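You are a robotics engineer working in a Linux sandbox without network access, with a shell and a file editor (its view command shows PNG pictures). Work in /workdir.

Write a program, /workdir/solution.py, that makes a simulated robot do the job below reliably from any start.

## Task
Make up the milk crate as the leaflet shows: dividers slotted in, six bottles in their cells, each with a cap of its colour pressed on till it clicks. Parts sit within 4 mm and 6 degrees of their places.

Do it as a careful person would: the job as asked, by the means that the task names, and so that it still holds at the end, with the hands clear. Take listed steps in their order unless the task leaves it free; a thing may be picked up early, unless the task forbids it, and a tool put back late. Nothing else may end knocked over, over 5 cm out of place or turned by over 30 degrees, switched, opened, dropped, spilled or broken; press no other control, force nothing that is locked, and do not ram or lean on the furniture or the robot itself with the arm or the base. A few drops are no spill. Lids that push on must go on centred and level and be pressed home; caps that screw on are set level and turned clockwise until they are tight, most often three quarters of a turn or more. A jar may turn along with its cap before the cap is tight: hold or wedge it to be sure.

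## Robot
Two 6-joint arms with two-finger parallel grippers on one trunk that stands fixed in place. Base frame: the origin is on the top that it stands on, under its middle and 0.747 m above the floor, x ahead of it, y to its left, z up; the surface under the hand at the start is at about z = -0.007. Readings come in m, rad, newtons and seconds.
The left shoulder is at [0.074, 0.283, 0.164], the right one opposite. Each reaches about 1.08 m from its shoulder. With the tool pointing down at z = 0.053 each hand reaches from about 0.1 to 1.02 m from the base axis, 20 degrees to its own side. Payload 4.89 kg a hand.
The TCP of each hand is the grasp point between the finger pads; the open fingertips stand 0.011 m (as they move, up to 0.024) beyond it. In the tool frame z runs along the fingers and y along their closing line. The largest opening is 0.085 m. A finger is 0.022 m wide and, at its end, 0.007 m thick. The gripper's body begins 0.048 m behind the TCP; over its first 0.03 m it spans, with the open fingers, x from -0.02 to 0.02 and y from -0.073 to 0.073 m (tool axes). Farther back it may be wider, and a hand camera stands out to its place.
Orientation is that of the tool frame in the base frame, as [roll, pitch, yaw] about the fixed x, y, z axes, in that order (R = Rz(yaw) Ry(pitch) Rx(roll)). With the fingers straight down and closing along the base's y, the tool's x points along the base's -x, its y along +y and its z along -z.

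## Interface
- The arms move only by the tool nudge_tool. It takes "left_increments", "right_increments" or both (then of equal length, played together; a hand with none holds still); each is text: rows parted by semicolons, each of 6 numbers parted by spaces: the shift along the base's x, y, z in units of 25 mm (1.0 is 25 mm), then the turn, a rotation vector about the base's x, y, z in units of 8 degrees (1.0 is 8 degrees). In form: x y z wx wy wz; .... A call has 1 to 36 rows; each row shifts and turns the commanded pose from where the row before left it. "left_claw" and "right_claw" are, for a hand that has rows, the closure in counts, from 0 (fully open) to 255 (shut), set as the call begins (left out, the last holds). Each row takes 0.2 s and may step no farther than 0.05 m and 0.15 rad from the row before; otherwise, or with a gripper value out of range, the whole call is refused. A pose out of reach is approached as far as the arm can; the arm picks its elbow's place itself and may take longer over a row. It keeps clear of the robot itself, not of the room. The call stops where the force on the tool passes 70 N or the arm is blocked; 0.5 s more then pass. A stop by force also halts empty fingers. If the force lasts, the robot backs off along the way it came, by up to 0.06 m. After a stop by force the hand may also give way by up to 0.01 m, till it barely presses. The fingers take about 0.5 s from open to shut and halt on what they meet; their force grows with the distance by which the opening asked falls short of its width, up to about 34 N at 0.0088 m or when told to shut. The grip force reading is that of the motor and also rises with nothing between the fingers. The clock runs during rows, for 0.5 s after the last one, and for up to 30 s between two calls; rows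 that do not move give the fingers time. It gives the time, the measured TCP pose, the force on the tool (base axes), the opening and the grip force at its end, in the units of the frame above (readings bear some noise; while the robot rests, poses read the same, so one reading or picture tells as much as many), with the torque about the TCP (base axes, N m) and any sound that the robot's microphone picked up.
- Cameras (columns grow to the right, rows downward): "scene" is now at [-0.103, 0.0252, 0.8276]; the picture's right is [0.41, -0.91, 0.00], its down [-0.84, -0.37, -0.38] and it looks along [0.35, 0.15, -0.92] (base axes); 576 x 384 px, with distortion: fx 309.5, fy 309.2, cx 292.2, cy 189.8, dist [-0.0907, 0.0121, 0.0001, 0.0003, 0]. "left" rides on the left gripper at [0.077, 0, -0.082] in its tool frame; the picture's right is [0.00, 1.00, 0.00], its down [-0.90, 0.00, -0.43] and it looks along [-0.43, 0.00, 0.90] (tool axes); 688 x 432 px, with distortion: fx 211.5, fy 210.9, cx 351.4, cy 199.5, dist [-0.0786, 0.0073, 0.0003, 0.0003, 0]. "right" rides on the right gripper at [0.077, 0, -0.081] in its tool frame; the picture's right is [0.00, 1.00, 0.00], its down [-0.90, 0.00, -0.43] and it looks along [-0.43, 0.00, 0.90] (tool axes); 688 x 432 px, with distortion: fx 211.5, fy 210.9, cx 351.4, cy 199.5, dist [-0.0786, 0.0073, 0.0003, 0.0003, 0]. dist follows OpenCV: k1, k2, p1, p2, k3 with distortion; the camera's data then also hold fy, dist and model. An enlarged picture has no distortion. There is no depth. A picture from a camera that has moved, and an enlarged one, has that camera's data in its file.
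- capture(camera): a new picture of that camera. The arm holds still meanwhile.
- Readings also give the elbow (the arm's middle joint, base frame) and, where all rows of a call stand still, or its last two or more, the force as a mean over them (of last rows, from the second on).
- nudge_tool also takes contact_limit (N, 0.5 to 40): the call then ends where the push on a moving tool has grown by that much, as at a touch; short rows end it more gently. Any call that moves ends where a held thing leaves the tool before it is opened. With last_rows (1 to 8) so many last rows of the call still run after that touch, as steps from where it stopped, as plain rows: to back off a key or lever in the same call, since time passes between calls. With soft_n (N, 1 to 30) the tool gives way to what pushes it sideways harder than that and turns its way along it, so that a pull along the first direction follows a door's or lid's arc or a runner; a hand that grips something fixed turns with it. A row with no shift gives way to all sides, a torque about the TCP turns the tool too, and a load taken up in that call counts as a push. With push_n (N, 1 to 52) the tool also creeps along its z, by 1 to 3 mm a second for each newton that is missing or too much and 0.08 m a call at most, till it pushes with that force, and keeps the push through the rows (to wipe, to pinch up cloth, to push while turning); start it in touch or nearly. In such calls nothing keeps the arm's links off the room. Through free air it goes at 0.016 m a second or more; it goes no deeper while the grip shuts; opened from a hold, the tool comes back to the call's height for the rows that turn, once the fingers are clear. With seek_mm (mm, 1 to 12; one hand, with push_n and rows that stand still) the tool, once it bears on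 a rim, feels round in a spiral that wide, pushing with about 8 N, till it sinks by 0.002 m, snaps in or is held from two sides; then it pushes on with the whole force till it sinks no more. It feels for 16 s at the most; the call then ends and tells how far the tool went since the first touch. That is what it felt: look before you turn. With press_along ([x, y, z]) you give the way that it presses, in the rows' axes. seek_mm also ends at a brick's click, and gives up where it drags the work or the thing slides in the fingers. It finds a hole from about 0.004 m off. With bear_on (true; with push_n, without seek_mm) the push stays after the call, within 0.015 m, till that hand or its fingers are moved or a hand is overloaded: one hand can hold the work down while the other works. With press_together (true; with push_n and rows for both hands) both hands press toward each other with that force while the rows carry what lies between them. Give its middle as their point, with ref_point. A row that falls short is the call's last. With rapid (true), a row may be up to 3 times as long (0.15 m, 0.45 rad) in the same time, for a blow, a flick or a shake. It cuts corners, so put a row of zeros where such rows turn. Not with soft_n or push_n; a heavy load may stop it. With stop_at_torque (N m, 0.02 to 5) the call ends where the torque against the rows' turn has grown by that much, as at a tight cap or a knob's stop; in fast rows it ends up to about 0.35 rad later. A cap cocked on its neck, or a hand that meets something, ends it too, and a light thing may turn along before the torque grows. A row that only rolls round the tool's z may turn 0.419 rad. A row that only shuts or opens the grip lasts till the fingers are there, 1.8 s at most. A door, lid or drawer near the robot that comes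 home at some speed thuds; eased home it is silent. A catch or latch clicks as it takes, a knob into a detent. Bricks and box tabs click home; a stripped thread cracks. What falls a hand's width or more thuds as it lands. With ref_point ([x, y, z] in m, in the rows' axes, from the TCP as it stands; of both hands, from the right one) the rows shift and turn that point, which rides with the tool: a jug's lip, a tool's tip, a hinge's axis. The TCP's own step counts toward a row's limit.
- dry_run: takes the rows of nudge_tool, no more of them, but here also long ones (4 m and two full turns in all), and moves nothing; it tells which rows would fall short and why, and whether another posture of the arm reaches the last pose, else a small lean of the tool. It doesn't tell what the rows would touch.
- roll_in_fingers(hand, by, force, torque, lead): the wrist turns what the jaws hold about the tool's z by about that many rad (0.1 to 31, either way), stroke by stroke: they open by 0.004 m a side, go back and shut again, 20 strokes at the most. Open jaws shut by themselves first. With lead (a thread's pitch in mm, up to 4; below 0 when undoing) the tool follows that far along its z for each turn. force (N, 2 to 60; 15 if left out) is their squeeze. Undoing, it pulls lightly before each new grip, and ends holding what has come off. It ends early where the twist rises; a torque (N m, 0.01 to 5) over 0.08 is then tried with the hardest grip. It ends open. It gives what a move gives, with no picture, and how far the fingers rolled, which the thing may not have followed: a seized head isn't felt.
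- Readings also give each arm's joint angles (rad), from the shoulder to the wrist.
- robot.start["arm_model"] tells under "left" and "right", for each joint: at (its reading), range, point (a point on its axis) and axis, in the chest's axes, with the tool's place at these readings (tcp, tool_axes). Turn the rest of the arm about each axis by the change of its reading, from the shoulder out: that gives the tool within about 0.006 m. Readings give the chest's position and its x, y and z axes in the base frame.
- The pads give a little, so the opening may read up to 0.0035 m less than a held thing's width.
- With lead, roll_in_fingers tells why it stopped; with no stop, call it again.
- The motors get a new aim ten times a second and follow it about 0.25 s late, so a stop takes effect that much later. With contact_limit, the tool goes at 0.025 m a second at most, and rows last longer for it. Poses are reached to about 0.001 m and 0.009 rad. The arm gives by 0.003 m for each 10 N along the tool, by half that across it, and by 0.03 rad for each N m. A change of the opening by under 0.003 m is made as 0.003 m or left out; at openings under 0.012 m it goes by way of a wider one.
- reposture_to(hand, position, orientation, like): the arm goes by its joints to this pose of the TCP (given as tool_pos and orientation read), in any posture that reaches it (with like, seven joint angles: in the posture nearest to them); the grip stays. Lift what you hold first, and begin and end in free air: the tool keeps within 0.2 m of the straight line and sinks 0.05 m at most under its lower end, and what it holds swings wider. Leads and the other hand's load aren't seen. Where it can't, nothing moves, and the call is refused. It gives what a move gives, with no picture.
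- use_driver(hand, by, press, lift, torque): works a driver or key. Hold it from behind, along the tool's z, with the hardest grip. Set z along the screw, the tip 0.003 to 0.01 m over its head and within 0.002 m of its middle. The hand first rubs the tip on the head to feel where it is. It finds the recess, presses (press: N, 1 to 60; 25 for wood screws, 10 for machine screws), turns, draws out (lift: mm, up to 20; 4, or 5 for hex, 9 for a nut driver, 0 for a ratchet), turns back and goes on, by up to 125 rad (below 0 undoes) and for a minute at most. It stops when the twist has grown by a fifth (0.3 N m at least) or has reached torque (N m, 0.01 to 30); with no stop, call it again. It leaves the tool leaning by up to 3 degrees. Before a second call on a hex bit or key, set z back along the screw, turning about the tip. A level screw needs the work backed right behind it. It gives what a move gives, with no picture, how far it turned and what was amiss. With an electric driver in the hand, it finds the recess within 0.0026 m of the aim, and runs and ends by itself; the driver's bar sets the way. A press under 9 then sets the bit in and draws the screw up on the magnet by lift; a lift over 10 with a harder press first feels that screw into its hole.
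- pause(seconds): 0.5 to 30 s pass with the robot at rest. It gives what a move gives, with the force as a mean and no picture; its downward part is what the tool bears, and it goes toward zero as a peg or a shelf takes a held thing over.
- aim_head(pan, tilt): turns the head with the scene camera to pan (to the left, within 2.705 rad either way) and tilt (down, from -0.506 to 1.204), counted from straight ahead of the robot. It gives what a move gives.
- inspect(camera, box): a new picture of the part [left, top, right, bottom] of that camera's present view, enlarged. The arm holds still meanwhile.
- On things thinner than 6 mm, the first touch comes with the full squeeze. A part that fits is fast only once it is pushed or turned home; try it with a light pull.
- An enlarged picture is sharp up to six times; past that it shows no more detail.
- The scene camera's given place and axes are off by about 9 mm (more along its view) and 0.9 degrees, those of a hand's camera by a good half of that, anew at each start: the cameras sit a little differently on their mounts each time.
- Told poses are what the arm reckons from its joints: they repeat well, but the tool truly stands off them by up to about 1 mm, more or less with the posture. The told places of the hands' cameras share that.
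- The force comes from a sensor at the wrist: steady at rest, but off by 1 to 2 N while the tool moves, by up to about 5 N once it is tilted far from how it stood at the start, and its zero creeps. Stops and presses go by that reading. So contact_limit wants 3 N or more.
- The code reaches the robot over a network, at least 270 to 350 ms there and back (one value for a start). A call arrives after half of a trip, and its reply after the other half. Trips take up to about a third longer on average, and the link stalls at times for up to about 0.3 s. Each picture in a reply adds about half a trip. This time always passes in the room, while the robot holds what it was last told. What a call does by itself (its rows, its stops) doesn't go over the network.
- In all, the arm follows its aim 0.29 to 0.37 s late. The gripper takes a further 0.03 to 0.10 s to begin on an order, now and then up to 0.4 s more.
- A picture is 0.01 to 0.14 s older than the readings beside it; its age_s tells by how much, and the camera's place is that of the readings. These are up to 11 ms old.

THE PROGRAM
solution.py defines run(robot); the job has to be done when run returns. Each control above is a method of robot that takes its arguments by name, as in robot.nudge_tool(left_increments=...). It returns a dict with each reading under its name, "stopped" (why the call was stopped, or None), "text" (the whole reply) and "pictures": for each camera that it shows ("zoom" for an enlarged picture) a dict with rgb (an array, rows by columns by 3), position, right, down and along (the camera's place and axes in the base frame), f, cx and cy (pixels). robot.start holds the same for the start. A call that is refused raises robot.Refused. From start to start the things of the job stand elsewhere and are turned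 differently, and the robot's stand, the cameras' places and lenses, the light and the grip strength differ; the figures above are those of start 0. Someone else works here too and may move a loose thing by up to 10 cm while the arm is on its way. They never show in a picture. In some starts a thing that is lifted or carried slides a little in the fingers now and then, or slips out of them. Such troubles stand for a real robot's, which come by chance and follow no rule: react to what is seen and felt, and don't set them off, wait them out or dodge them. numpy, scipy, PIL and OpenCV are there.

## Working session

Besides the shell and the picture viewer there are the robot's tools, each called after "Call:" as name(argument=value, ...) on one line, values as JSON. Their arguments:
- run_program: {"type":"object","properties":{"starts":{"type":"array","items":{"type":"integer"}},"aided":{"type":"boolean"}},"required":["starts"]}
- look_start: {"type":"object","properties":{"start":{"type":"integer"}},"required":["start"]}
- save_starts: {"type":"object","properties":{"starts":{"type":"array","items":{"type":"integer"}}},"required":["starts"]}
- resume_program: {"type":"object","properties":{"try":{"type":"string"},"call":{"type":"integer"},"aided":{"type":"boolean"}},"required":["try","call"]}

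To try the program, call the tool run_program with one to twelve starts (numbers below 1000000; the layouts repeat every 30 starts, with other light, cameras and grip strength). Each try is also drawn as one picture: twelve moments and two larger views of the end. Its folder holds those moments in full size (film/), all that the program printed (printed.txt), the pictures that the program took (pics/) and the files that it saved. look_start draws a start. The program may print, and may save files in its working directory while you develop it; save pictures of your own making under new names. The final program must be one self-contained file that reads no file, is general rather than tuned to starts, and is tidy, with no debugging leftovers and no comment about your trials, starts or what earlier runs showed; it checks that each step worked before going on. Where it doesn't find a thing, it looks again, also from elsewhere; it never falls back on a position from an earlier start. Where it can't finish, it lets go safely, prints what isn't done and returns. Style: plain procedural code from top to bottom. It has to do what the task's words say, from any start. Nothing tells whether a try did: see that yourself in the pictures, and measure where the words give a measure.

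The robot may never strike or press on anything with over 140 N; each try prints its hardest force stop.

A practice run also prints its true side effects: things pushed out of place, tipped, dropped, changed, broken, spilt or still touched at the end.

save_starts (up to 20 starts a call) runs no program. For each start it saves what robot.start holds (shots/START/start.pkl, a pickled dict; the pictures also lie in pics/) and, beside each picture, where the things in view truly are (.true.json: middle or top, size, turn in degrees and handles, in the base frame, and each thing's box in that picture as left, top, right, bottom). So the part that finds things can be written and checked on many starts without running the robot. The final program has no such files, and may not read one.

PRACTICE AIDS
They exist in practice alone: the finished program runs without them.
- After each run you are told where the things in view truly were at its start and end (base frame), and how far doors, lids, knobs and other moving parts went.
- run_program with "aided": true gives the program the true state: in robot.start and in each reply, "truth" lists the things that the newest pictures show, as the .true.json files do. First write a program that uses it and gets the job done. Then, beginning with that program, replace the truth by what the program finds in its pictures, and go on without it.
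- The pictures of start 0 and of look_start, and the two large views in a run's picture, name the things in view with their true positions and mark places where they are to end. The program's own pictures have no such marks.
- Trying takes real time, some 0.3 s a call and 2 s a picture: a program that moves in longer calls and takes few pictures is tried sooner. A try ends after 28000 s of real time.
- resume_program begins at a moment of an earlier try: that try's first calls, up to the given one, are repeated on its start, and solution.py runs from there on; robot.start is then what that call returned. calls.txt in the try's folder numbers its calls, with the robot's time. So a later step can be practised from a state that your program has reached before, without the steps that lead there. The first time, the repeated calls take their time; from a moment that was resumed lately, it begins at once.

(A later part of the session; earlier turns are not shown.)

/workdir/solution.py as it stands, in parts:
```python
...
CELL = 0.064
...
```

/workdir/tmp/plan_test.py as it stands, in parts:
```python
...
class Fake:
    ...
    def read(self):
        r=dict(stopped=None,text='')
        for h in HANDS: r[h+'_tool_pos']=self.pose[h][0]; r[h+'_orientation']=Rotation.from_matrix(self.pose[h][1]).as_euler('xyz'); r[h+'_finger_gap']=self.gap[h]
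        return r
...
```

```bash
cd /workdir && cat mk.sh && sed -n 1560,1725p solution.py
```

```text
cd /workdir; cat dev/p?_*.py "$@" > solution.py; python -c "exec(open('solution.py').read())"
    if is_holding(job, hand):
        feel(job, hand, np.r_[job.aim[hand][0][:2], job.table + 0.02], 0.005)
    set_fingers(job, hand, job.held[hand].opening)
    thing, job.held[hand] = held_thing(job, hand), None
    rise(job, hand, job.table + 0.3)
    return thing


def press_home(job, hand, cap):
    """Presses on the middle of a cap with the fingertips till it clicks. Tells whether it is home."""
    finger = SimpleNamespace(thing=cap, hand=hand, hold=new_hold(CAP_HEIGHT * UP, PRESS_GAP, 0.0))
    if not any(travel(job, hand, position + 0.05 * UP, axes, then=[position])
               for position, axes, _ in settings(job, finger, cap, joints_of(job, hand))):
        return False
    seat = cap.position
    if not measure(job, [look(job, hand)], cap) or np.linalg.norm(cap.position - seat) > 0.008:
        return False
    position, axes = nearest_pose(job, hand, cap, finger.hold)
    glide(job, hand, position + 0.014 * UP, axes, step=0.012, gap=PRESS_GAP)
    job.heard = ""
    proud = feel(job, hand, position - 0.004 * UP, 0.002) - 0.004
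    for force in (35, 52):
        if "snap" not in job.heard and proud < 0.007:
            play(job, hand, [job.aim[hand][0]] * 6, [axes] * 6, push_n=force)
    glide(job, hand, job.aim[hand][0] + 0.04 * UP, step=0.015)
    job.aim[hand] = np.r_[job.aim[hand][0][:2], tool_pose(job, hand)[0][2]], axes
    rise(job, hand, position[2] + 0.05)
    return "snap" in job.heard


def sits_well(job, hand, thing, place):
    """Looks whether a divider or a bottle that was let go in the crate has stayed at its place."""
    views = [look_closely(job, look(job, hand), [thing, place.home])]
    measure(job, views, place.home)
    found, now = measure(job, views, thing), place_of(thing)
    return (found and np.linalg.norm(now.position - place.position) < 0.0045 and
            abs(yaw_of(place.axes.T @ now.axes)) < 0.07)


def draw(job, bottle):
    """Draws a lying bottle out of a corner, just over the table: lifted by an end, it would swing in the fingers."""
    grip = choose_draw(job, bottle)
    if grip and take(job, grip):
        for way in (0.002 * UP, grip.onward - grip.position, -0.002 * UP):
            glide(job, grip.hand, job.aim[grip.hand][0] + way, step=0.012)
        release(job, grip.hand, held_thing(job, grip.hand))
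    return grip is not None


def transfer(job, grip, place):
    """Brings the thing to the place. Where that fails, it is set aside or put back."""
    hand, thing, origin = grip.hand, grip.thing, place_of(grip.thing)
    if not take(job, grip):
        return
    if glide(job, hand, job.aim[hand][0] + 0.025 * UP, step=0.01):
        rise(job, hand, grip.onward[2])
    if grip.hold.makeshift and hand_over(job, grip):
        hand = OTHER[hand]
    if not job.held[hand].hold.makeshift and put(job, hand, place):
        if place.home:
            thing.done = press_home(job, hand, thing) if thing.kind == "cap" else sits_well(job, hand, thing, place)
    elif not any(put(job, hand, spot) for spot in free_spots(job, thing)[:2] + [origin]):
        lose(job, let_go(job, hand))


# ---------------------------------------------------------------- the job


def steps_left(job):
    """The empty places of the crate, step by step as the leaflet has them."""
    crate, rows = known(job, "crate"), (CELL / 2, -CELL / 2)
    cells = [[(colour, np.array([x, y, WALL])) for colour, x in COLUMNS.items()] for y in rows]
    steps = [[new_thing("long divider", WALL * UP, home=crate)],
             [new_thing("short divider", [x, 0.0, WALL], turn(np.pi / 2 * UP), home=crate) for x in rows],
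             *([new_thing("bottle", cell, LEVEL, colour, crate) for colour, cell in row] for row in cells),
             [new_thing("cap", cell + CAP_SEAT * UP, LEVEL, colour, crate) for row in cells for colour, cell in row]]
    steps = [[place for place in step if not occupant(job, place.kind, goal_of(job, place).position)] for step in steps]
    return [step for step in steps if step]


def free_spots(job, thing):
    """A few places on the open table, well apart, that both hands are likely to reach."""
    spots = table_grid(job, (0.32, 0.0), (0.18, 0.36), 0.02)
    room = solid_distance(spots + 0.03 * UP, solids_of(without(job.things, thing)) + MAST)
    bases = np.min([np.linalg.norm((spots - SHOULDER * MIRROR[hand])[:, :2], axis=1) for hand in HANDS], 0)
    chosen = []
    for i in np.argsort(0.1 * np.abs(spots[:, 1]) - np.minimum(room, 0.11)):
        if room[i] > 0.06 and bases[i] > 0.28 and all(np.linalg.norm(spots[i] - spot) > 0.08 for spot in chosen):
            chosen.append(spots[i])
    return [new_thing(thing.kind, spot, LEVEL, thing.colour) for spot in chosen[:5] if thing.kind not in BOARDS]


def hemmed_in(job):
    """The caps near the crate that a hand could hardly get at once the bottles stand in it."""
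    later = SimpleNamespace(**vars(job))
    later.things = ([thing for thing in job.things if thing.done or thing.kind != "bottle"] +
                    [goal_of(job, place) for step in steps_left(job) for place in step if place.kind == "bottle"])
    return [cap for cap in job.things if cap.kind == "cap" and
            solid_distance(cap.position, solids_of([known(job, "crate")])) < 0.12 and
            len(grips_on(later, cap, holds_for(cap))) < 8]


def run_errand(job, errands):
    """Takes on the easiest of the errands (thing, place). Tells whether there was a way to try one."""
    choice = choose_grip(job, errands)
    if choice:
        transfer(job, *choice)
    return choice is not None


def set_aside(job, things):
    return run_errand(job, [(thing, spot) for thing in things for spot in free_spots(job, thing)])


def advance(job, places):
    """Fills one of the places. Else it stands up or brings nearer a thing for them, or moves one that is in the way."""
    if places[0].kind == "bottle" and set_aside(job, hemmed_in(job)):
        return True
    loose = [thing for thing in job.things if not thing.done and thing.kind in WIDTH]
    for board in list(filter(is_fallen_board, loose)):
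        if not trace_board(job, board):
            loose = without(loose, board)
    errands = [(thing, place) for thing in loose for place in places
               if (thing.kind, thing.colour) == (place.kind, place.colour)]
    wanted = [thing for thing in loose if any(thing is other for other, _ in errands)]
    in_the_way = [thing for thing in loose
                  if urgency(thing) or solid_distance(thing.position, solids_of(without(wanted, thing))) < 0.07]
    return (run_errand(job, [(thing, place) for thing, place in errands if not is_lying_bottle(thing)]) or
            set_aside(job, wanted) or any(draw(job, bottle) for bottle in filter(is_lying_bottle, wanted)) or
            set_aside(job, in_the_way))


def make_up(job):
    survey(job)
    patience = 18
    while known(job, "crate") and steps_left(job) and patience > 0:
        steps = steps_left(job)
        for hand in HANDS:
            if hand not in job.calibrated:
                calibrate_hand(job, hand)
        if not advance(job, steps[0]):
            patience -= 2
            search(job)
        if sum(map(len, steps_left(job))) >= sum(map(len, steps)):
            patience -= 1


def run(robot):
    job = SimpleNamespace(robot=robot, reading=robot.start, heard="", table=-0.005, things=[], outlines=outlines(),
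                          held=dict.fromkeys(HANDS), snags={hand: [] for hand in HANDS}, gains={}, calibrated=[],
                          mounts={camera: np.zeros(6) for camera in ("scene", *HANDS)})
    job.aim = {hand: tool_pose(job, hand) for hand in HANDS}
    try:
        make_up(job)
    except robot.Refused as refusal:
        print("The robot refused a move:", refusal)
    for hand in HANDS:
        if job.held[hand]:
            let_go(job, hand)
        rise(job, hand, job.table + 0.3)
    if not known(job, "crate"):
        print("Not done: the crate was not found.")
    elif steps_left(job):
        print("Not done:", ", ".join(f"{place.colour} {place.kind}" for step in steps_left(job) for place in step))
    else:
        print("The crate is made up.")
```

```bash
cd /workdir && cat > tmp/recov.py <<'E'
import sys,glob,re
for d in sorted(glob.glob(f'runs/{sys.argv[1]}_*')):
    L=[l.split() for l in open(d+'/calls.txt')]
    s=''.join(l[3][0] for l in L)
    print(d,len(L),'triple captures at',[ (m.start()+1, L[m.start()][1]) for m in re.finditer('ccc',s)], 'aim_head at',[i+1 for i,c in enumerate(s) if c=='a'], 'reposture',s.count('r'))
E
python tmp/recov.py 048; grep -n "def lose" -A28 solution.py; grep -n "def search" -A30 solution.py
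```

```text
runs/048_start5044 493 triple captures at [(6, '9.8')] aim_head at [1] reposture 0
runs/048_start5050 460 triple captures at [(6, '9.6')] aim_head at [1] reposture 0
runs/048_start5059 465 triple captures at [(6, '8.2')] aim_head at [1] reposture 0
runs/048_start5060 442 triple captures at [(6, '8.4')] aim_head at [1] reposture 0
runs/048_start5061 514 triple captures at [(6, '9.6'), (392, '784.7')] aim_head at [1] reposture 0
runs/048_start5062 442 triple captures at [(6, '9.3')] aim_head at [1] reposture 0
runs/048_start5063 442 triple captures at [(6, '8.2')] aim_head at [1] reposture 0
runs/048_start5064 441 triple captures at [(6, '9.0')] aim_head at [1] reposture 0
runs/048_start5065 444 triple captures at [(6, '10.0')] aim_head at [1] reposture 0
runs/048_start5066 449 triple captures at [(6, '8.8')] aim_head at [1] reposture 0
runs/048_start5067 442 triple captures at [(6, '9.3')] aim_head at [1] reposture 0
runs/048_start5069 452 triple captures at [(6, '10.0')] aim_head at [1] reposture 0
1344:def lose(job, thing):
1345-    """Gives up what was known of a thing's pose, and looks round."""
1346-    job.things = without(job.things, thing)
1347-    if thing.kind in BOARDS:
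1348-        job.things.append(new_thing(thing.kind, np.r_[middle_of(thing)[:2], job.table], ON_ITS_SIDE))
1349-        note_rack(job)
1350-    search(job)
1351-
1352-
1353-def close_in(job, grip):
1354-    """Brings the open hand over the thing, looking till it is sure of it. Returns the position to grip at, or None."""
1355-    hand, thing = grip.hand, grip.thing
1356-    if is_fallen_board(thing):
1357-        return grip.position if glide(job, hand, grip.position - HOVER * grip.axes[:, 2], grip.axes) else None
1358-    planned = middle_of(thing)
1359-    for looks in range(5):
1360-        before, views = middle_of(thing), [look(job, hand)]
1361-        keep_track(job, views)
1362-        if not measure(job, views, thing.home if thing.kind in BOARDS else thing):
1363-            lose(job, thing)
1364-            return None
1365-        if is_lying_bottle(thing) and swap_ends(job, views, thing):
1366-            break
1367-        position, axes = nearest_pose(job, hand, thing, grip.hold)
1368-        room = clearance(job, hand, position[None], axes, hand_balls(grip.opening), obstacles(job, thing, thing.home))
1369-        if (room[0] < 0.001 or np.linalg.norm(middle_of(thing) - planned) > 0.015 or
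1370-                not glide(job, hand, position - HOVER * axes[:, 2], axes)):
1371-            break
1372-        if looks and np.linalg.norm(middle_of(thing) - before) < 0.003:
1228:def search(job, least=0.4):
1229-    """Looks from more and more places till all things are known. Returns the views."""
1230-    views = overview(job)
1231-    keep_track(job, views)
1232-    complete = take_stock(job, views, least)
1233-    for (place, yaw, tilt), hand in itertools.product(VANTAGES, HANDS):
1234-        pose = [*place, LOOKING_HEIGHT] * MIRROR[hand], tool_axes(yaw * MIRROR[hand][1], tilt)
1235-        if not complete and not job.held[hand] and travel(job, hand, *pose):
1236-            views += [look(job, hand), look(job, "scene")]
1237-            complete = take_stock(job, views, least) or take_stock(job, views[-2:], 0.55)
1238-    return views
1239-
1240-
1241-def trace_board(job, board):
1242-    """Looks at a fallen divider from several sides to learn how it lies. Tells whether it was found."""
1243-    spot, views = np.r_[middle_of(board)[:2], job.table + 0.03], []
1244-    hands = sorted(job.calibrated, key=lambda hand: np.linalg.norm(spot - SHOULDER * MIRROR[hand]))
1245-    for yaw, tilt in ((1.6, 0.0), (2.3, -0.3), (np.pi, 0.4), (4.0, -0.3), (4.7, 0.0), (0.0, -0.2)):
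1246-        axes = tool_axes(yaw, tilt)
1247-        position = spot - axes @ [-0.045, 0, 0.17]
1248-        hand = next((hand for hand in hands if travel(job, hand, position, axes, FULL_GAP)), None)
1249-        if hand:
1250-            views.append(look(job, hand))
1251-    return bool(views) and any(find_board(job, views, board, reach) for reach in (0.15, 0.3))
1252-
1253-
1254-def calibrate_hand(job, hand):
1255-    """Takes the close-ups of the crate that tell how this hand's camera sits. Returns the wide views from there."""
1256-    crate, views, close_ups = known(job, "crate"), [], []
1257-    top = in_base(crate, CRATE[2] * UP)
1258-    swing = inverse(hand, top, tool_axes(np.pi))[0]
```

Call:
run_program(starts=[5070,5071,5072,5073,5075,5076,5077,5078,5079,5081,5082,5083], aided=false)

```text
start 5070: the program ran to its end; ended at 909 s after 481 calls; force stops 0; side effects: none; picture: runs/049_start5070/film.png
truly, at the start (base frame, m): milk crate middle [0.395, 0.071, 0.025], turned -86.0 degrees; long divider middle [0.49, -0.156, 0.037], turned -92.0 degrees; short divider middle [0.4, -0.153, 0.037], turned -92.0 degrees; short divider middle [0.445, -0.154, 0.037], turned -92.0 degrees; whole milk bottle middle [0.401, 0.381, 0.065], turned -32.0 degrees; whole milk bottle middle [0.234, -0.042, 0.065], turned -14.0 degrees; semi-skimmed milk bottle middle [0.411, 0.273, 0.065], turned -160.0 degrees; skimmed milk bottle middle [0.355, 0.501, 0.065], turned 163.0 degrees; skimmed milk bottle middle [0.228, 0.405, 0.065], turned 131.0 degrees; blue bottle cap middle [0.174, 0.195, -0.001], turned -27.0 degrees; blue bottle cap middle [0.256, 0.158, -0.001], turned -173.0 degrees; green bottle cap middle [0.436, -0.279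, -0.001], turned -30.0 degrees; green bottle cap middle [0.135, -0.122, -0.001], turned 75.0 degrees; red bottle cap middle [0.232, -0.181, -0.001], turned -94.0 degrees; red bottle cap middle [0.319, -0.243, -0.001], turned 157.0 degrees; leaflet middle [0.652, 0.027, 0.125], turned -87.0 degrees
truly, at the end (base frame, m): milk crate middle [0.396, 0.071, 0.025], turned -87.0 degrees; long divider middle [0.396, 0.071, 0.037], turned -87.0 degrees; short divider middle [0.394, 0.103, 0.037], turned 3.0 degrees; short divider middle [0.398, 0.039, 0.037], turned 4.0 degrees; whole milk bottle middle [0.361, 0.133, 0.073], turned 17.0 degrees; whole milk bottle middle [0.425, 0.137, 0.073], turned -28.0 degrees; semi-skimmed milk bottle middle [0.429, 0.071, 0.073], turned -172.0 degrees; semi-skimmed milk bottle middle [0.363, 0.067, 0.073], turned -28.0 degrees; skimmed milk bottle middle [0.368, 0.004, 0.073], turned 96.0 degrees; skimmed milk bottle middle [0.434, 0.007, 0.073], turned 178.0 degrees; blue bottle cap middle [0.361, 0.133, 0.142], turned -7.0 degrees; blue bottle cap middle [0.425, 0.137, 0.142], turned -140.0 degrees; green bottle cap middle [0.363, 0.067, 0.142], turned 3.0 degrees; green bottle cap middle [0.429, 0.071, 0.142], turned 120.0 degrees; red bottle cap middle [0.434, 0.007, 0.142], turned -60.0 degrees; red bottle cap middle [0.368, 0.004, 0.142], turned -154.0 degrees
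The crate is made up.

start 5071: the simulator could not run this start; take another

start 5072: the program ran to its end; ended at 875 s after 442 calls; force stops 0; side effects: none; picture: runs/049_start5072/film.png
truly, at the start (base frame, m): milk crate middle [0.256, -0.138, 0.032], turned -52.0 degrees; long divider middle [0.529, -0.305, 0.044], turned -94.0 degrees; short divider middle [0.439, -0.299, 0.044], turned -94.0 degrees; short divider middle [0.484, -0.302, 0.044], turned -94.0 degrees; whole milk bottle middle [-0.059, 0.251, 0.072], turned -131.0 degrees; whole milk bottle middle [0.102, -0.172, 0.072], turned -162.0 degrees; semi-skimmed milk bottle middle [0.213, 0.22, 0.072], turned 127.0 degrees; semi-skimmed milk bottle middle [0.057, 0.105, 0.072], turned -144.0 degrees; skimmed milk bottle middle [-0.088, -0.045, 0.072], turned 60.0 degrees; skimmed milk bottle middle [0.247, 0.112, 0.072], turned -117.0 degrees; blue bottle cap middle [0.222, -0.389, 0.006], turned -156.0 degrees; green bottle cap middle [0.403, -0.099, 0.006], turned 45.0 degrees; green bottle cap middle [0.393, -0.46, 0.006], turned 30.0 degrees; red bottle cap middle [0.372, -0.007, 0.006], turned 67.0 degrees; red bottle cap middle [0.314, -0.35, 0.006], turned 129.0 degrees; leaflet middle [0.607, 0.453, 0.132], turned 125.0 degrees
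truly, at the end (base frame, m): milk crate middle [0.257, -0.137, 0.032], turned -52.0 degrees; long divider middle [0.258, -0.137, 0.044], turned -52.0 degrees; short divider middle [0.278, -0.162, 0.044], turned -142.0 degrees; short divider middle [0.238, -0.112, 0.044], turned -142.0 degrees; whole milk bottle middle [0.243, -0.069, 0.08], turned -97.0 degrees; whole milk bottle middle [0.194, -0.104, 0.08], turned -138.0 degrees; semi-skimmed milk bottle middle [0.232, -0.155, 0.08], turned 89.0 degrees; semi-skimmed milk bottle middle [0.282, -0.116, 0.08], turned -137.0 degrees; skimmed milk bottle middle [0.269, -0.207, 0.08], turned -47.0 degrees; skimmed milk bottle middle [0.322, -0.166, 0.08], turned -19.0 degrees; blue bottle cap middle [0.194, -0.104, 0.15], turned 60.0 degrees; blue bottle cap middle [0.243, -0.069, 0.15], turned 151.0 degrees; green bottle cap middle [0.282, -0.116, 0.15], turned 52.0 degrees; green bottle cap middle [0.232, -0.155, 0.15], turned 81.0 degrees; red bottle cap middle [0.322, -0.166, 0.15], turned 72.0 degrees; red bottle cap middle [0.269, -0.207, 0.15], turned 180.0 degrees
The crate is made up.

start 5073: the program ran to its end; ended at 1168 s after 611 calls; force stops 0; side effects: none; picture: runs/049_start5073/film.png
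truly, at the start (base frame, m): milk crate middle [0.248, 0.038, 0.027], turned 93.0 degrees; long divider middle [0.436, -0.188, 0.039], turned -75.0 degrees; short divider middle [0.349, -0.211, 0.039], turned -75.0 degrees; short divider middle [0.393, -0.2, 0.039], turned -75.0 degrees; whole milk bottle middle [0.267, 0.367, 0.067], turned 8.0 degrees; whole milk bottle middle [0.409, 0.091, 0.067], turned -154.0 degrees; semi-skimmed milk bottle middle [0.064, 0.15, 0.067], turned 166.0 degrees; semi-skimmed milk bottle middle [0.428, 0.401, 0.067], turned 113.0 degrees; skimmed milk bottle middle [0.282, 0.242, 0.067], turned -44.0 degrees; skimmed milk bottle middle [0.378, 0.279, 0.067], turned -129.0 degrees; blue bottle cap middle [0.27, -0.227, 0.001], turned -40.0 degrees; blue bottle cap middle [0.309, -0.417, 0.001], turned -159.0 degrees; green bottle cap middle [0.167, -0.236, 0.001], turned 2.0 degrees; green bottle cap middle [0.315, -0.338, 0.001], turned 85.0 degrees; red bottle cap middle [0.457, -0.055, 0.001], turned -174.0 degrees; red bottle cap middle [0.163, -0.139, 0.001], turned 97.0 degrees
truly, at the end (base frame, m): milk crate middle [0.249, 0.039, 0.027], turned 93.0 degrees; long divider middle [0.249, 0.038, 0.039], turned -87.0 degrees; short divider middle [0.248, 0.071, 0.039], turned 3.0 degrees; short divider middle [0.25, 0.006, 0.039], turned 2.0 degrees; whole milk bottle middle [0.276, 0.105, 0.075], turned -50.0 degrees; whole milk bottle middle [0.213, 0.102, 0.075], turned 147.0 degrees; semi-skimmed milk bottle middle [0.28, 0.037, 0.075], turned 172.0 degrees; semi-skimmed milk bottle middle [0.216, 0.035, 0.075], turned 111.0 degrees; skimmed milk bottle middle [0.218, -0.025, 0.075], turned -42.0 degrees; skimmed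 milk bottle middle [0.285, -0.025, 0.075], turned -102.0 degrees; blue bottle cap middle [0.276, 0.105, 0.145], turned 2.0 degrees; blue bottle cap middle [0.213, 0.102, 0.145], turned -153.0 degrees; green bottle cap middle [0.216, 0.035, 0.145], turned 48.0 degrees; green bottle cap middle [0.28, 0.037, 0.145], turned 162.0 degrees; red bottle cap middle [0.285, -0.025, 0.145], turned -158.0 degrees; red bottle cap middle [0.218, -0.025, 0.145], turned 71.0 degrees
The crate is made up.

start 5075: the program ran to its end; ended at 846 s after 440 calls; force stops 0; side effects: none; picture: runs/049_start5075/film.png
truly, at the start (base frame, m): milk crate middle [0.325, -0.039, 0.023], turned -83.0 degrees; long divider middle [0.525, -0.21, 0.035], turned -80.0 degrees; short divider middle [0.436, -0.226, 0.035], turned -80.0 degrees; short divider middle [0.481, -0.218, 0.035], turned -80.0 degrees; whole milk bottle middle [0.238, 0.164, 0.063], turned 153.0 degrees; whole milk bottle middle [0.126, 0.145, 0.063], turned -66.0 degrees; semi-skimmed milk bottle middle [0.235, 0.371, 0.063], turned -133.0 degrees; semi-skimmed milk bottle middle [0.431, 0.147, 0.063], turned 112.0 degrees; skimmed milk bottle middle [0.148, 0.016, 0.063], turned 37.0 degrees; skimmed milk bottle middle [0.174, 0.252, 0.063], turned -98.0 degrees; blue bottle cap middle [0.312, -0.288, -0.003], turned -86.0 degrees; blue bottle cap middle [0.293, -0.222, -0.003], turned -178.0 degrees; green bottle cap middle [0.356, -0.197, -0.003], turned -67.0 degrees; green bottle cap middle [0.463, -0.38, -0.003], turned 92.0 degrees; red bottle cap middle [0.142, -0.082, -0.003], turned -43.0 degrees; red bottle cap middle [0.102, -0.257, -0.003], turned -110.0 degrees
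truly, at the end (base frame, m): milk crate middle [0.325, -0.039, 0.023], turned -83.0 degrees; long divider middle [0.326, -0.039, 0.035], turned -83.0 degrees; short divider middle [0.322, -0.007, 0.035], turned 8.0 degrees; short divider middle [0.33, -0.071, 0.035], turned 7.0 degrees; whole milk bottle middle [0.35, 0.029, 0.071], turned 115.0 degrees; whole milk bottle middle [0.285, 0.02, 0.071], turned -98.0 degrees; semi-skimmed milk bottle middle [0.358, -0.037, 0.071], turned 113.0 degrees; semi-skimmed milk bottle middle [0.293, -0.044, 0.071], turned 108.0 degrees; skimmed milk bottle middle [0.302, -0.106, 0.071], turned 13.0 degrees; skimmed milk bottle middle [0.365, -0.1, 0.071], turned -127.0 degrees; blue bottle cap middle [0.35, 0.029, 0.141], turned -50.0 degrees; blue bottle cap middle [0.285, 0.02, 0.141], turned 174.0 degrees; green bottle cap middle [0.293, -0.044, 0.141], turned -85.0 degrees; green bottle cap middle [0.358, -0.037, 0.141], turned 145.0 degrees; red bottle cap middle [0.365, -0.1, 0.141], turned -82.0 degrees; red bottle cap middle [0.302, -0.106, 0.141], turned -106.0 degrees
The crate is made up.

start 5076: the program ran to its end; ended at 917 s after 461 calls; force stops 0; side effects: none; picture: runs/049_start5076/film.png
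truly, at the start (base frame, m): milk crate middle [0.239, -0.082, 0.03], turned -23.0 degrees; long divider middle [0.482, -0.294, 0.042], turned -79.0 degrees; short divider middle [0.394, -0.312, 0.042], turned -79.0 degrees; short divider middle [0.438, -0.303, 0.042], turned -79.0 degrees; whole milk bottle middle [0.267, 0.279, 0.025], turned -64.0 degrees; whole milk bottle middle [0.414, 0.041, 0.07], turned 42.0 degrees; semi-skimmed milk bottle middle [0.324, 0.208, 0.07], turned -117.0 degrees; semi-skimmed milk bottle middle [0.445, 0.237, 0.07], turned -93.0 degrees; skimmed milk bottle middle [0.118, 0.077, 0.07], turned -75.0 degrees; skimmed milk bottle middle [0.244, 0.088, 0.07], turned -137.0 degrees; blue bottle cap middle [0.304, -0.285, 0.004], turned 50.0 degrees; blue bottle cap middle [0.219, -0.269, 0.004], turned 89.0 degrees; green bottle cap middle [0.148, -0.277, 0.004], turned 17.0 degrees; green bottle cap middle [0.424, -0.121, 0.004], turned 43.0 degrees; red bottle cap middle [0.178, -0.459, 0.004], turned -176.0 degrees; red bottle cap middle [0.32, -0.389, 0.004], turned 80.0 degrees
truly, at the end (base frame, m): milk crate middle [0.24, -0.082, 0.03], turned -23.0 degrees; long divider middle [0.24, -0.082, 0.042], turned -23.0 degrees; short divider middle [0.211, -0.07, 0.042], turned -113.0 degrees; short divider middle [0.269, -0.094, 0.042], turned -113.0 degrees; whole milk bottle middle [0.167, -0.086, 0.078], turned -130.0 degrees; whole milk bottle middle [0.192, -0.027, 0.078], turned 30.0 degrees; semi-skimmed milk bottle middle [0.229, -0.112, 0.078], turned -157.0 degrees; semi-skimmed milk bottle middle [0.253, -0.053, 0.078], turned 160.0 degrees; skimmed milk bottle middle [0.312, -0.077, 0.078], turned 174.0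 degrees; skimmed milk bottle middle [0.287, -0.136, 0.078], turned -150.0 degrees; blue bottle cap middle [0.167, -0.086, 0.148], turned 71.0 degrees; blue bottle cap middle [0.192, -0.027, 0.148], turned 95.0 degrees; green bottle cap middle [0.229, -0.112, 0.148], turned 33.0 degrees; green bottle cap middle [0.253, -0.053, 0.148], turned 34.0 degrees; red bottle cap middle [0.287, -0.136, 0.148], turned 25.0 degrees; red bottle cap middle [0.312, -0.077, 0.148], turned 100.0 degrees
The crate is made up.

start 5077: the program ran to its end; ended at 823 s after 442 calls; force stops 0; side effects: none; picture: runs/049_start5077/film.png
truly, at the start (base frame, m): milk crate middle [0.246, -0.028, 0.033], turned -170.0 degrees; long divider middle [0.463, -0.289, 0.045], turned -96.0 degrees; short divider middle [0.373, -0.279, 0.045], turned -96.0 degrees; short divider middle [0.418, -0.284, 0.045], turned -96.0 degrees; whole milk bottle middle [0.324, 0.175, 0.073], turned 95.0 degrees; whole milk bottle middle [0.122, 0.106, 0.073], turned 128.0 degrees; semi-skimmed milk bottle middle [0.255, 0.263, 0.073], turned -105.0 degrees; semi-skimmed milk bottle middle [0.435, 0.1, 0.073], turned 154.0 degrees; skimmed milk bottle middle [0.437, -0.057, 0.073], turned -113.0 degrees; skimmed milk bottle middle [0.141, 0.209, 0.073], turned -48.0 degrees; blue bottle cap middle [0.379, -0.442, 0.007], turned 94.0 degrees; blue bottle cap middle [0.182, -0.485, 0.007], turned -80.0 degrees; green bottle cap middle [0.289, -0.467, 0.007], turned -174.0 degrees; green bottle cap middle [0.4, -0.143, 0.007], turned 115.0 degrees; red bottle cap middle [0.279, -0.265, 0.007], turned 167.0 degrees; red bottle cap middle [0.322, -0.15, 0.007], turned -172.0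 degrees
truly, at the end (base frame, m): milk crate middle [0.246, -0.028, 0.033], turned -169.0 degrees; long divider middle [0.246, -0.028, 0.045], turned 11.0 degrees; short divider middle [0.278, -0.022, 0.045], turned -80.0 degrees; short divider middle [0.214, -0.034, 0.045], turned -79.0 degrees; whole milk bottle middle [0.303, 0.016, 0.081], turned 100.0 degrees; whole milk bottle middle [0.315, -0.047, 0.081], turned 110.0 degrees; semi-skimmed milk bottle middle [0.241, 0.005, 0.081], turned -124.0 degrees; semi-skimmed milk bottle middle [0.252, -0.058, 0.081], turned 153.0 degrees; skimmed milk bottle middle [0.178, -0.006, 0.081], turned -102.0 degrees; skimmed milk bottle middle [0.19, -0.07, 0.081], turned 25.0 degrees; blue bottle cap middle [0.315, -0.047, 0.15], turned -177.0 degrees; blue bottle cap middle [0.303, 0.016, 0.15], turned 166.0 degrees; green bottle cap middle [0.241, 0.005, 0.15], turned 170.0 degrees; green bottle cap middle [0.252, -0.058, 0.15], turned 145.0 degrees; red bottle cap middle [0.178, -0.006, 0.15], turned -151.0 degrees; red bottle cap middle [0.19, -0.07, 0.15], turned -144.0 degrees
The crate is made up.

start 5078: the program ran to its end; ended at 875 s after 440 calls; force stops 0; side effects: none; picture: runs/049_start5078/film.png
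truly, at the start (base frame, m): milk crate middle [0.327, -0.049, 0.031], turned -66.0 degrees; long divider middle [0.506, -0.232, 0.043], turned -69.0 degrees; short divider middle [0.422, -0.264, 0.043], turned -69.0 degrees; short divider middle [0.464, -0.248, 0.043], turned -69.0 degrees; whole milk bottle middle [0.218, 0.305, 0.071], turned -7.0 degrees; whole milk bottle middle [0.141, -0.099, 0.071], turned 53.0 degrees; semi-skimmed milk bottle middle [0.379, 0.161, 0.071], turned -13.0 degrees; semi-skimmed milk bottle middle [0.243, 0.14, 0.071], turned 169.0 degrees; skimmed milk bottle middle [0.16, 0.309, 0.071], turned -84.0 degrees; skimmed milk bottle middle [0.043, 0.14, 0.071], turned -108.0 degrees; blue bottle cap middle [0.636, -0.299, 0.005], turned 171.0 degrees; blue bottle cap middle [0.283, -0.285, 0.005], turned -1.0 degrees; green bottle cap middle [0.398, -0.398, 0.005], turned -173.0 degrees; green bottle cap middle [0.334, -0.447, 0.005], turned 122.0 degrees; red bottle cap middle [0.479, -0.015, 0.005], turned -119.0 degrees; red bottle cap middle [0.195, -0.315, 0.005], turned 83.0 degrees
truly, at the end (base frame, m): milk crate middle [0.327, -0.049, 0.031], turned -66.0 degrees; long divider middle [0.327, -0.049, 0.043], turned -66.0 degrees; short divider middle [0.314, -0.019, 0.043], turned 24.0 degrees; short divider middle [0.34, -0.079, 0.043], turned 23.0 degrees; whole milk bottle middle [0.331, 0.021, 0.079], turned -47.0 degrees; whole milk bottle middle [0.271, -0.003, 0.079], turned 35.0 degrees; semi-skimmed milk bottle middle [0.299, -0.064, 0.079], turned -20.0 degrees; semi-skimmed milk bottle middle [0.358, -0.038, 0.079], turned 148.0 degrees; skimmed milk bottle middle [0.381, -0.097, 0.079], turned -113.0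 degrees; skimmed milk bottle middle [0.324, -0.122, 0.079], turned -145.0 degrees; blue bottle cap middle [0.331, 0.021, 0.148], turned -138.0 degrees; blue bottle cap middle [0.271, -0.003, 0.148], turned 6.0 degrees; green bottle cap middle [0.358, -0.038, 0.148], turned -120.0 degrees; green bottle cap middle [0.299, -0.064, 0.148], turned -155.0 degrees; red bottle cap middle [0.381, -0.097, 0.148], turned -111.0 degrees; red bottle cap middle [0.324, -0.122, 0.148], turned 120.0 degrees
The crate is made up.

start 5079: the program ran to its end; ended at 931 s after 448 calls; force stops 0; side effects: none; picture: runs/049_start5079/film.png
truly, at the start (base frame, m): milk crate middle [0.188, -0.066, 0.023], turned -77.0 degrees; long divider middle [0.487, -0.317, 0.035], turned -86.0 degrees; short divider middle [0.397, -0.324, 0.035], turned -86.0 degrees; short divider middle [0.442, -0.321, 0.035], turned -86.0 degrees; whole milk bottle middle [0.351, 0.265, 0.063], turned -79.0 degrees; whole milk bottle middle [0.434, 0.024, 0.063], turned -65.0 degrees; semi-skimmed milk bottle middle [0.178, 0.332, 0.063], turned -101.0 degrees; semi-skimmed milk bottle middle [0.114, 0.115, 0.063], turned -159.0 degrees; skimmed milk bottle middle [0.463, 0.286, 0.063], turned 125.0 degrees; skimmed milk bottle middle [0.387, 0.143, 0.063], turned -26.0 degrees; blue bottle cap middle [0.596, -0.252, -0.003], turned -97.0 degrees; blue bottle cap middle [0.349, -0.197, -0.003], turned 93.0 degrees; green bottle cap middle [0.281, -0.414, -0.003], turned -54.0 degrees; green bottle cap middle [0.161, -0.265, -0.003], turned 163.0 degrees; red bottle cap middle [0.326, 0.006, -0.003], turned 107.0 degrees; red bottle cap middle [0.267, -0.229, -0.003],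 turned 151.0 degrees
truly, at the end (base frame, m): milk crate middle [0.188, -0.066, 0.023], turned -77.0 degrees; long divider middle [0.188, -0.066, 0.035], turned -77.0 degrees; short divider middle [0.18, -0.035, 0.035], turned 13.0 degrees; short divider middle [0.195, -0.097, 0.035], turned 13.0 degrees; whole milk bottle middle [0.14, -0.011, 0.071], turned -83.0 degrees; whole milk bottle middle [0.203, 0.004, 0.071], turned -55.0 degrees; semi-skimmed milk bottle middle [0.219, -0.061, 0.071], turned -166.0 degrees; semi-skimmed milk bottle middle [0.157, -0.075, 0.071], turned 171.0 degrees; skimmed milk bottle middle [0.17, -0.137, 0.071], turned 129.0 degrees; skimmed milk bottle middle [0.234, -0.121, 0.071], turned -25.0 degrees; blue bottle cap middle [0.14, -0.011, 0.141], turned -82.0 degrees; blue bottle cap middle [0.203, 0.004, 0.141], turned 93.0 degrees; green bottle cap middle [0.157, -0.075, 0.141], turned -10.0 degrees; green bottle cap middle [0.219, -0.061, 0.141], turned -77.0 degrees; red bottle cap middle [0.234, -0.121, 0.141], turned 74.0 degrees; red bottle cap middle [0.17, -0.137, 0.141], turned 135.0 degrees
The crate is made up.

start 5081: the program ran to its end; ended at 915 s after 445 calls; force stops 0; side effects: none; picture: runs/049_start5081/film.png
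truly, at the start (base frame, m): milk crate middle [0.319, -0.023, 0.03], turned -69.0 degrees; long divider middle [0.434, -0.265, 0.042], turned -104.0 degrees; short divider middle [0.347, -0.243, 0.042], turned -104.0 degrees; short divider middle [0.39, -0.254, 0.042], turned -104.0 degrees; whole milk bottle middle [0.421, 0.173, 0.07], turned -111.0 degrees; whole milk bottle middle [0.438, 0.284, 0.07], turned 174.0 degrees; semi-skimmed milk bottle middle [0.248, 0.189, 0.07], turned -54.0 degrees; semi-skimmed milk bottle middle [0.215, 0.315, 0.07], turned -27.0 degrees; skimmed milk bottle middle [0.1, 0.035, 0.07], turned 111.0 degrees; skimmed milk bottle middle [0.051, 0.119, 0.07], turned 64.0 degrees; blue bottle cap middle [0.167, -0.063, 0.004], turned 36.0 degrees; blue bottle cap middle [0.471, -0.099, 0.004], turned -115.0 degrees; green bottle cap middle [0.229, -0.196, 0.004], turned 132.0 degrees; green bottle cap middle [0.268, -0.298, 0.004], turned 115.0 degrees; red bottle cap middle [0.303, -0.442, 0.004], turned 57.0 degrees; red bottle cap middle [0.459, 0.012, 0.004], turned 80.0 degrees
truly, at the end (base frame, m): milk crate middle [0.319, -0.022, 0.03], turned -69.0 degrees; long divider middle [0.318, -0.022, 0.042], turned -69.0 degrees; short divider middle [0.307, 0.008, 0.042], turned 25.0 degrees; short divider middle [0.33, -0.052, 0.042], turned -159.0 degrees; whole milk bottle middle [0.326, 0.05, 0.078], turned -133.0 degrees; whole milk bottle middle [0.266, 0.026, 0.078], turned 126.0 degrees; semi-skimmed milk bottle middle [0.288, -0.034, 0.078], turned -82.0 degrees; semi-skimmed milk bottle middle [0.347, -0.009, 0.078], turned 52.0 degrees; skimmed milk bottle middle [0.37, -0.072, 0.078], turned 160.0 degrees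; skimmed milk bottle middle [0.31, -0.093, 0.078], turned 77.0 degrees; blue bottle cap middle [0.326, 0.05, 0.147], turned 72.0 degrees; blue bottle cap middle [0.266, 0.026, 0.147], turned -112.0 degrees; green bottle cap middle [0.347, -0.009, 0.147], turned -163.0 degrees; green bottle cap middle [0.288, -0.034, 0.147], turned 136.0 degrees; red bottle cap middle [0.31, -0.093, 0.147], turned 108.0 degrees; red bottle cap middle [0.37, -0.072, 0.147], turned 70.0 degrees
The crate is made up.

start 5082: the program ran to its end; ended at 863 s after 446 calls; force stops 0; side effects: none; picture: runs/049_start5082/film.png
truly, at the start (base frame, m): milk crate middle [0.305, -0.029, 0.027], turned -88.0 degrees; long divider middle [0.478, -0.295, 0.039], turned -87.0 degrees; short divider middle [0.388, -0.3, 0.039], turned -87.0 degrees; short divider middle [0.433, -0.298, 0.039], turned -87.0 degrees; whole milk bottle middle [0.456, 0.248, 0.067], turned -88.0 degrees; whole milk bottle middle [0.163, 0.185, 0.067], turned 125.0 degrees; semi-skimmed milk bottle middle [0.188, 0.336, 0.067], turned 31.0 degrees; semi-skimmed milk bottle middle [0.332, 0.319, 0.067], turned 65.0 degrees; skimmed milk bottle middle [0.178, -0.054, 0.067], turned -113.0 degrees; skimmed milk bottle middle [0.359, 0.218, 0.067], turned -46.0 degrees; blue bottle cap middle [0.422, 0.116, 0.001], turned 0.0 degrees; blue bottle cap middle [0.37, -0.172, 0.001], turned -174.0 degrees; green bottle cap middle [0.496, -0.439, 0.001], turned 55.0 degrees; green bottle cap middle [0.235, -0.272, 0.001], turned -32.0 degrees; red bottle cap middle [0.114, 0.044, 0.001], turned -131.0 degrees; red bottle cap middle [0.34, -0.449, 0.001], turned -18.0 degrees
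truly, at the end (base frame, m): milk crate middle [0.305, -0.029, 0.027], turned -88.0 degrees; long divider middle [0.305, -0.028, 0.039], turned -88.0 degrees; short divider middle [0.304, 0.003, 0.039], turned 3.0 degrees; short divider middle [0.307, -0.061, 0.039], turned 2.0 degrees; whole milk bottle middle [0.271, 0.034, 0.075], turned -87.0 degrees; whole milk bottle middle [0.335, 0.036, 0.075], turned 85.0 degrees; semi-skimmed milk bottle middle [0.338, -0.029, 0.075], turned -52.0 degrees; semi-skimmed milk bottle middle [0.273, -0.029, 0.075], turned 15.0 degrees; skimmed milk bottle middle [0.339, -0.091, 0.075], turned -128.0 degrees; skimmed milk bottle middle [0.274, -0.094, 0.075], turned -47.0 degrees; blue bottle cap middle [0.335, 0.036, 0.144], turned -34.0 degrees; blue bottle cap middle [0.271, 0.034, 0.144], turned -145.0 degrees; green bottle cap middle [0.273, -0.029, 0.144], turned 163.0 degrees; green bottle cap middle [0.338, -0.029, 0.144], turned -13.0 degrees; red bottle cap middle [0.274, -0.094, 0.144], turned 156.0 degrees; red bottle cap middle [0.339, -0.091, 0.144], turned 44.0 degrees
The crate is made up.

start 5083: the program ran to its end; ended at 863 s after 446 calls; force stops 0; side effects: none; picture: runs/049_start5083/film.png
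truly, at the start (base frame, m): milk crate middle [0.368, -0.003, 0.031], turned 28.0 degrees; long divider middle [0.503, -0.199, 0.043], turned -72.0 degrees; short divider middle [0.418, -0.227, 0.043], turned -72.0 degrees; short divider middle [0.461, -0.213, 0.043], turned -72.0 degrees; whole milk bottle middle [-0.007, 0.189, 0.071], turned -155.0 degrees; whole milk bottle middle [0.184, -0.072, 0.071], turned -98.0 degrees; semi-skimmed milk bottle middle [0.198, 0.31, 0.071], turned 115.0 degrees; semi-skimmed milk bottle middle [0.456, 0.316, 0.071], turned 30.0 degrees; skimmed milk bottle middle [0.258, 0.186, 0.071], turned 155.0 degrees; skimmed milk bottle middle [0.362, 0.169, 0.071], turned -28.0 degrees; blue bottle cap middle [0.079, -0.222, 0.005], turned 69.0 degrees; blue bottle cap middle [0.313, -0.28, 0.005], turned -55.0 degrees; green bottle cap middle [0.237, -0.212, 0.005], turned 74.0 degrees; red bottle cap middle [0.187, 0.121, 0.005], turned 163.0 degrees; red bottle cap middle [0.482, -0.379, 0.005], turned -18.0 degrees; leaflet middle [0.627, 0.034, 0.13], turned -76.0 degrees
truly, at the end (base frame, m): milk crate middle [0.369, -0.004, 0.031], turned 28.0 degrees; long divider middle [0.369, -0.004, 0.043], turned 28.0 degrees; short divider middle [0.397, 0.011, 0.043], turned -62.0 degrees; short divider middle [0.341, -0.019, 0.043], turned -62.0 degrees; whole milk bottle middle [0.441, -0.004, 0.079], turned 156.0 degrees; whole milk bottle middle [0.41, 0.054, 0.079], turned -114.0 degrees; semi-skimmed milk bottle middle [0.384, -0.033, 0.079], turned 22.0 degrees; semi-skimmed milk bottle middle [0.353, 0.023, 0.079], turned -44.0 degrees; skimmed milk bottle middle [0.297, -0.006, 0.079], turned 135.0 degrees;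 skimmed milk bottle middle [0.328, -0.064, 0.079], turned -50.0 degrees; blue bottle cap middle [0.441, -0.004, 0.148], turned 104.0 degrees; blue bottle cap middle [0.41, 0.054, 0.148], turned -54.0 degrees; green bottle cap middle [0.384, -0.033, 0.148], turned 102.0 degrees; green bottle cap middle [0.353, 0.023, 0.148], turned 85.0 degrees; red bottle cap middle [0.328, -0.064, 0.148], turned 160.0 degrees; red bottle cap middle [0.297, -0.006, 0.148], turned -3.0 degrees
The crate is made up.
```

```bash
cd /workdir && grep -n "^CELL\|^COLUMNS\|^CAP_SEAT\|^WALL" solution.py; cat > tmp/meas049.py <<'E'
import numpy as np
ns={}; exec(open('solution.py').read(),ns); CELL=ns['CELL']
R={
5070:((.396,.071,.025,-87),[(.396,.071,.037,-87),(.394,.103,.037,3),(.398,.039,.037,4)],[(.361,.133),(.425,.137),(.429,.071),(.363,.067),(.368,.004),(.434,.007)],.073,.142),
5072:((.257,-.137,.032,-52),[(.258,-.137,.044,-52),(.278,-.162,.044,-142),(.238,-.112,.044,-142)],[(.243,-.069),(.194,-.104),(.232,-.155),(.282,-.116),(.269,-.207),(.322,-.166)],.08,.15),
5073:((.249,.039,.027,93),[(.249,.038,.039,-87),(.248,.071,.039,3),(.25,.006,.039,2)],[(.276,.105),(.213,.102),(.28,.037),(.216,.035),(.218,-.025),(.285,-.025)],.075,.145),
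5075:((.325,-.039,.023,-83),[(.326,-.039,.035,-83),(.322,-.007,.035,8),(.33,-.071,.035,7)],[(.35,.029),(.285,.02),(.358,-.037),(.293,-.044),(.302,-.106),(.365,-.1)],.071,.141),
5076:((.24,-.082,.03,-23),[(.24,-.082,.042,-23),(.211,-.07,.042,-113),(.269,-.094,.042,-113)],[(.167,-.086),(.192,-.027),(.229,-.112),(.253,-.053),(.312,-.077),(.287,-.136)],.078,.148),
5077:((.246,-.028,.033,-169),[(.246,-.028,.045,11),(.278,-.022,.045,-80),(.214,-.034,.045,-79)],[(.303,.016),(.315,-.047),(.241,.005),(.252,-.058),(.178,-.006),(.19,-.07)],.081,.15),
5078:((.327,-.049,.031,-66),[(.327,-.049,.043,-66),(.314,-.019,.043,24),(.34,-.079,.043,23)],[(.331,.021),(.271,-.003),(.299,-.064),(.358,-.038),(.381,-.097),(.324,-.122)],.079,.148),
5079:((.188,-.066,.023,-77),[(.188,-.066,.035,-77),(.18,-.035,.035,13),(.195,-.097,.035,13)],[(.14,-.011),(.203,.004),(.219,-.061),(.157,-.075),(.17,-.137),(.234,-.121)],.071,.141),
5081:((.319,-.022,.03,-69),[(.318,-.022,.042,-69),(.307,.008,.042,25),(.33,-.052,.042,-159)],[(.326,.05),(.266,.026),(.288,-.034),(.347,-.009),(.37,-.072),(.31,-.093)],.078,.147),
5082:((.305,-.029,.027,-88),[(.305,-.028,.039,-88),(.304,.003,.039,3),(.307,-.061,.039,2)],[(.271,.034),(.335,.036),(.338,-.029),(.273,-.029),(.339,-.091),(.274,-.094)],.075,.144),
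5083:((.369,-.004,.031,28),[(.369,-.004,.043,28),(.397,.011,.043,-62),(.341,-.019,.043,-62)],[(.441,-.004),(.41,.054),(.384,-.033),(.353,.023),(.297,-.006),(.328,-.064)],.079,.148),
}
for s,(c,d,b,zb,zc) in R.items():
    a=np.radians(c[3]); M=np.array([[np.cos(a),np.sin(a)],[-np.sin(a),np.cos(a)]])
    loc=lambda p:M@(np.array(p[:2])-c[:2])
    de=[np.linalg.norm(loc(d[0]))]+[np.linalg.norm(np.abs(loc(x))-[CELL/2,0]) for x in d[1:]]
    dy=[abs((x[3]-c[3]+45)%90-45) for x in d]
    L=[loc(p) for p in b]
    cols=[int(round(l[0]/CELL)) for l in L]
    be=[np.linalg.norm(l-[k*CELL,np.sign(l[1])*CELL/2]) for l,k in zip(L,cols)]
    print(s,'div mm',np.round(1e3*np.array(de),1),'yaw',dy,'cols',cols,'bottle max mm %.1f'%(1e3*max(be)),'dz div/bot/cap',round(1e3*(d[0][2]-c[2])),round(1e3*(zb-c[2])),round(1e3*(zc-c[2])))
E
python tmp/meas049.py; python tmp/recov.py 049; for d in runs/049_*; do cmp -s $d/solution.py solution.py || echo differs $d; done
```

```text
127:WALL = 0.008  # the crate's walls and floor, and the rack's floor
128:CELL = 0.064
1161:COLUMNS = {"blue": -CELL, "green": 0.0, "red": CELL}  # along the crate, as the leaflet has them
1290:CAP_SEAT = 0.136  # the foot of a cap that is home, over the foot of its bottle
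5070 div mm [0.  0.3 0.3] yaw [0, 0, 1] cols [-1, -1, 0, 0, 1, 1] bottle max mm 3.2 dz div/bot/cap 12 48 117
5072 div mm [1.  1.3 0.7] yaw [0, 0, 0] cols [-1, -1, 0, 0, 1, 1] bottle max mm 2.8 dz div/bot/cap 12 48 118
5073 div mm [1.  0.7 1.2] yaw [0, 0, 1] cols [1, 1, 0, 0, -1, -1] bottle max mm 3.8 dz div/bot/cap 12 48 118
5075 div mm [1.  0.9 1.1] yaw [0, 1, 0] cols [-1, -1, 0, 0, 1, 1] bottle max mm 2.3 dz div/bot/cap 12 48 118
5076 div mm [0.  0.7 0.7] yaw [0, 0, 0] cols [-1, -1, 0, 0, 1, 1] bottle max mm 1.7 dz div/bot/cap 12 48 118
5077 div mm [0.  0.6 0.6] yaw [0, 1, 0] cols [-1, -1, 0, 0, 1, 1] bottle max mm 3.0 dz div/bot/cap 12 48 117
5078 div mm [0.  0.8 0.8] yaw [0, 0, 1] cols [-1, -1, 0, 0, 1, 1] bottle max mm 2.8 dz div/bot/cap 12 48 117
5079 div mm [0.  0.8 0.3] yaw [0, 0, 0] cols [-1, -1, 0, 0, 1, 1] bottle max mm 2.4 dz div/bot/cap 12 48 118
5081 div mm [1.  0.5 0.5] yaw [0, 4, 0] cols [-1, -1, 0, 0, 1, 1] bottle max mm 2.5 dz div/bot/cap 12 48 117
5082 div mm [1.  0.1 0.9] yaw [0, 1, 0] cols [-1, -1, 0, 0, 1, 1] bottle max mm 1.5 dz div/bot/cap 12 48 117
5083 div mm [0.  0.3 0.3] yaw [0, 0, 0] cols [1, 1, 0, 0, -1, -1] bottle max mm 1.9 dz div/bot/cap 12 48 117
runs/049_start5070 481 triple captures at [(6, '9.5'), (58, '134.1')] aim_head at [1] reposture 0
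runs/049_start5072 442 triple captures at [(6, '9.2')] aim_head at [1] reposture 0
runs/049_start5073 611 triple captures at [(6, '8.7'), (204, '396.7'), (274, '522.1'), (299, '563.9'), (546, '1043.9')] aim_head at [1] reposture 0
runs/049_start5075 440 triple captures at [(6, '8.4')] aim_head at [1] reposture 0
runs/049_start5076 461 triple captures at [(6, '9.8')] aim_head at [1] reposture 0
runs/049_start5077 442 triple captures at [(6, '8.2')] aim_head at [1] reposture 0
runs/049_start5078 440 triple captures at [(6, '10.0')] aim_head at [1] reposture 0
runs/049_start5079 448 triple captures at [(6, '9.2')] aim_head at [1] reposture 0
runs/049_start5081 445 triple captures at [(6, '9.9')] aim_head at [1] reposture 0
runs/049_start5082 446 triple captures at [(6, '10.0')] aim_head at [1] reposture 0
runs/049_start5083 446 triple captures at [(6, '9.1')] aim_head at [1] reposture 0
```

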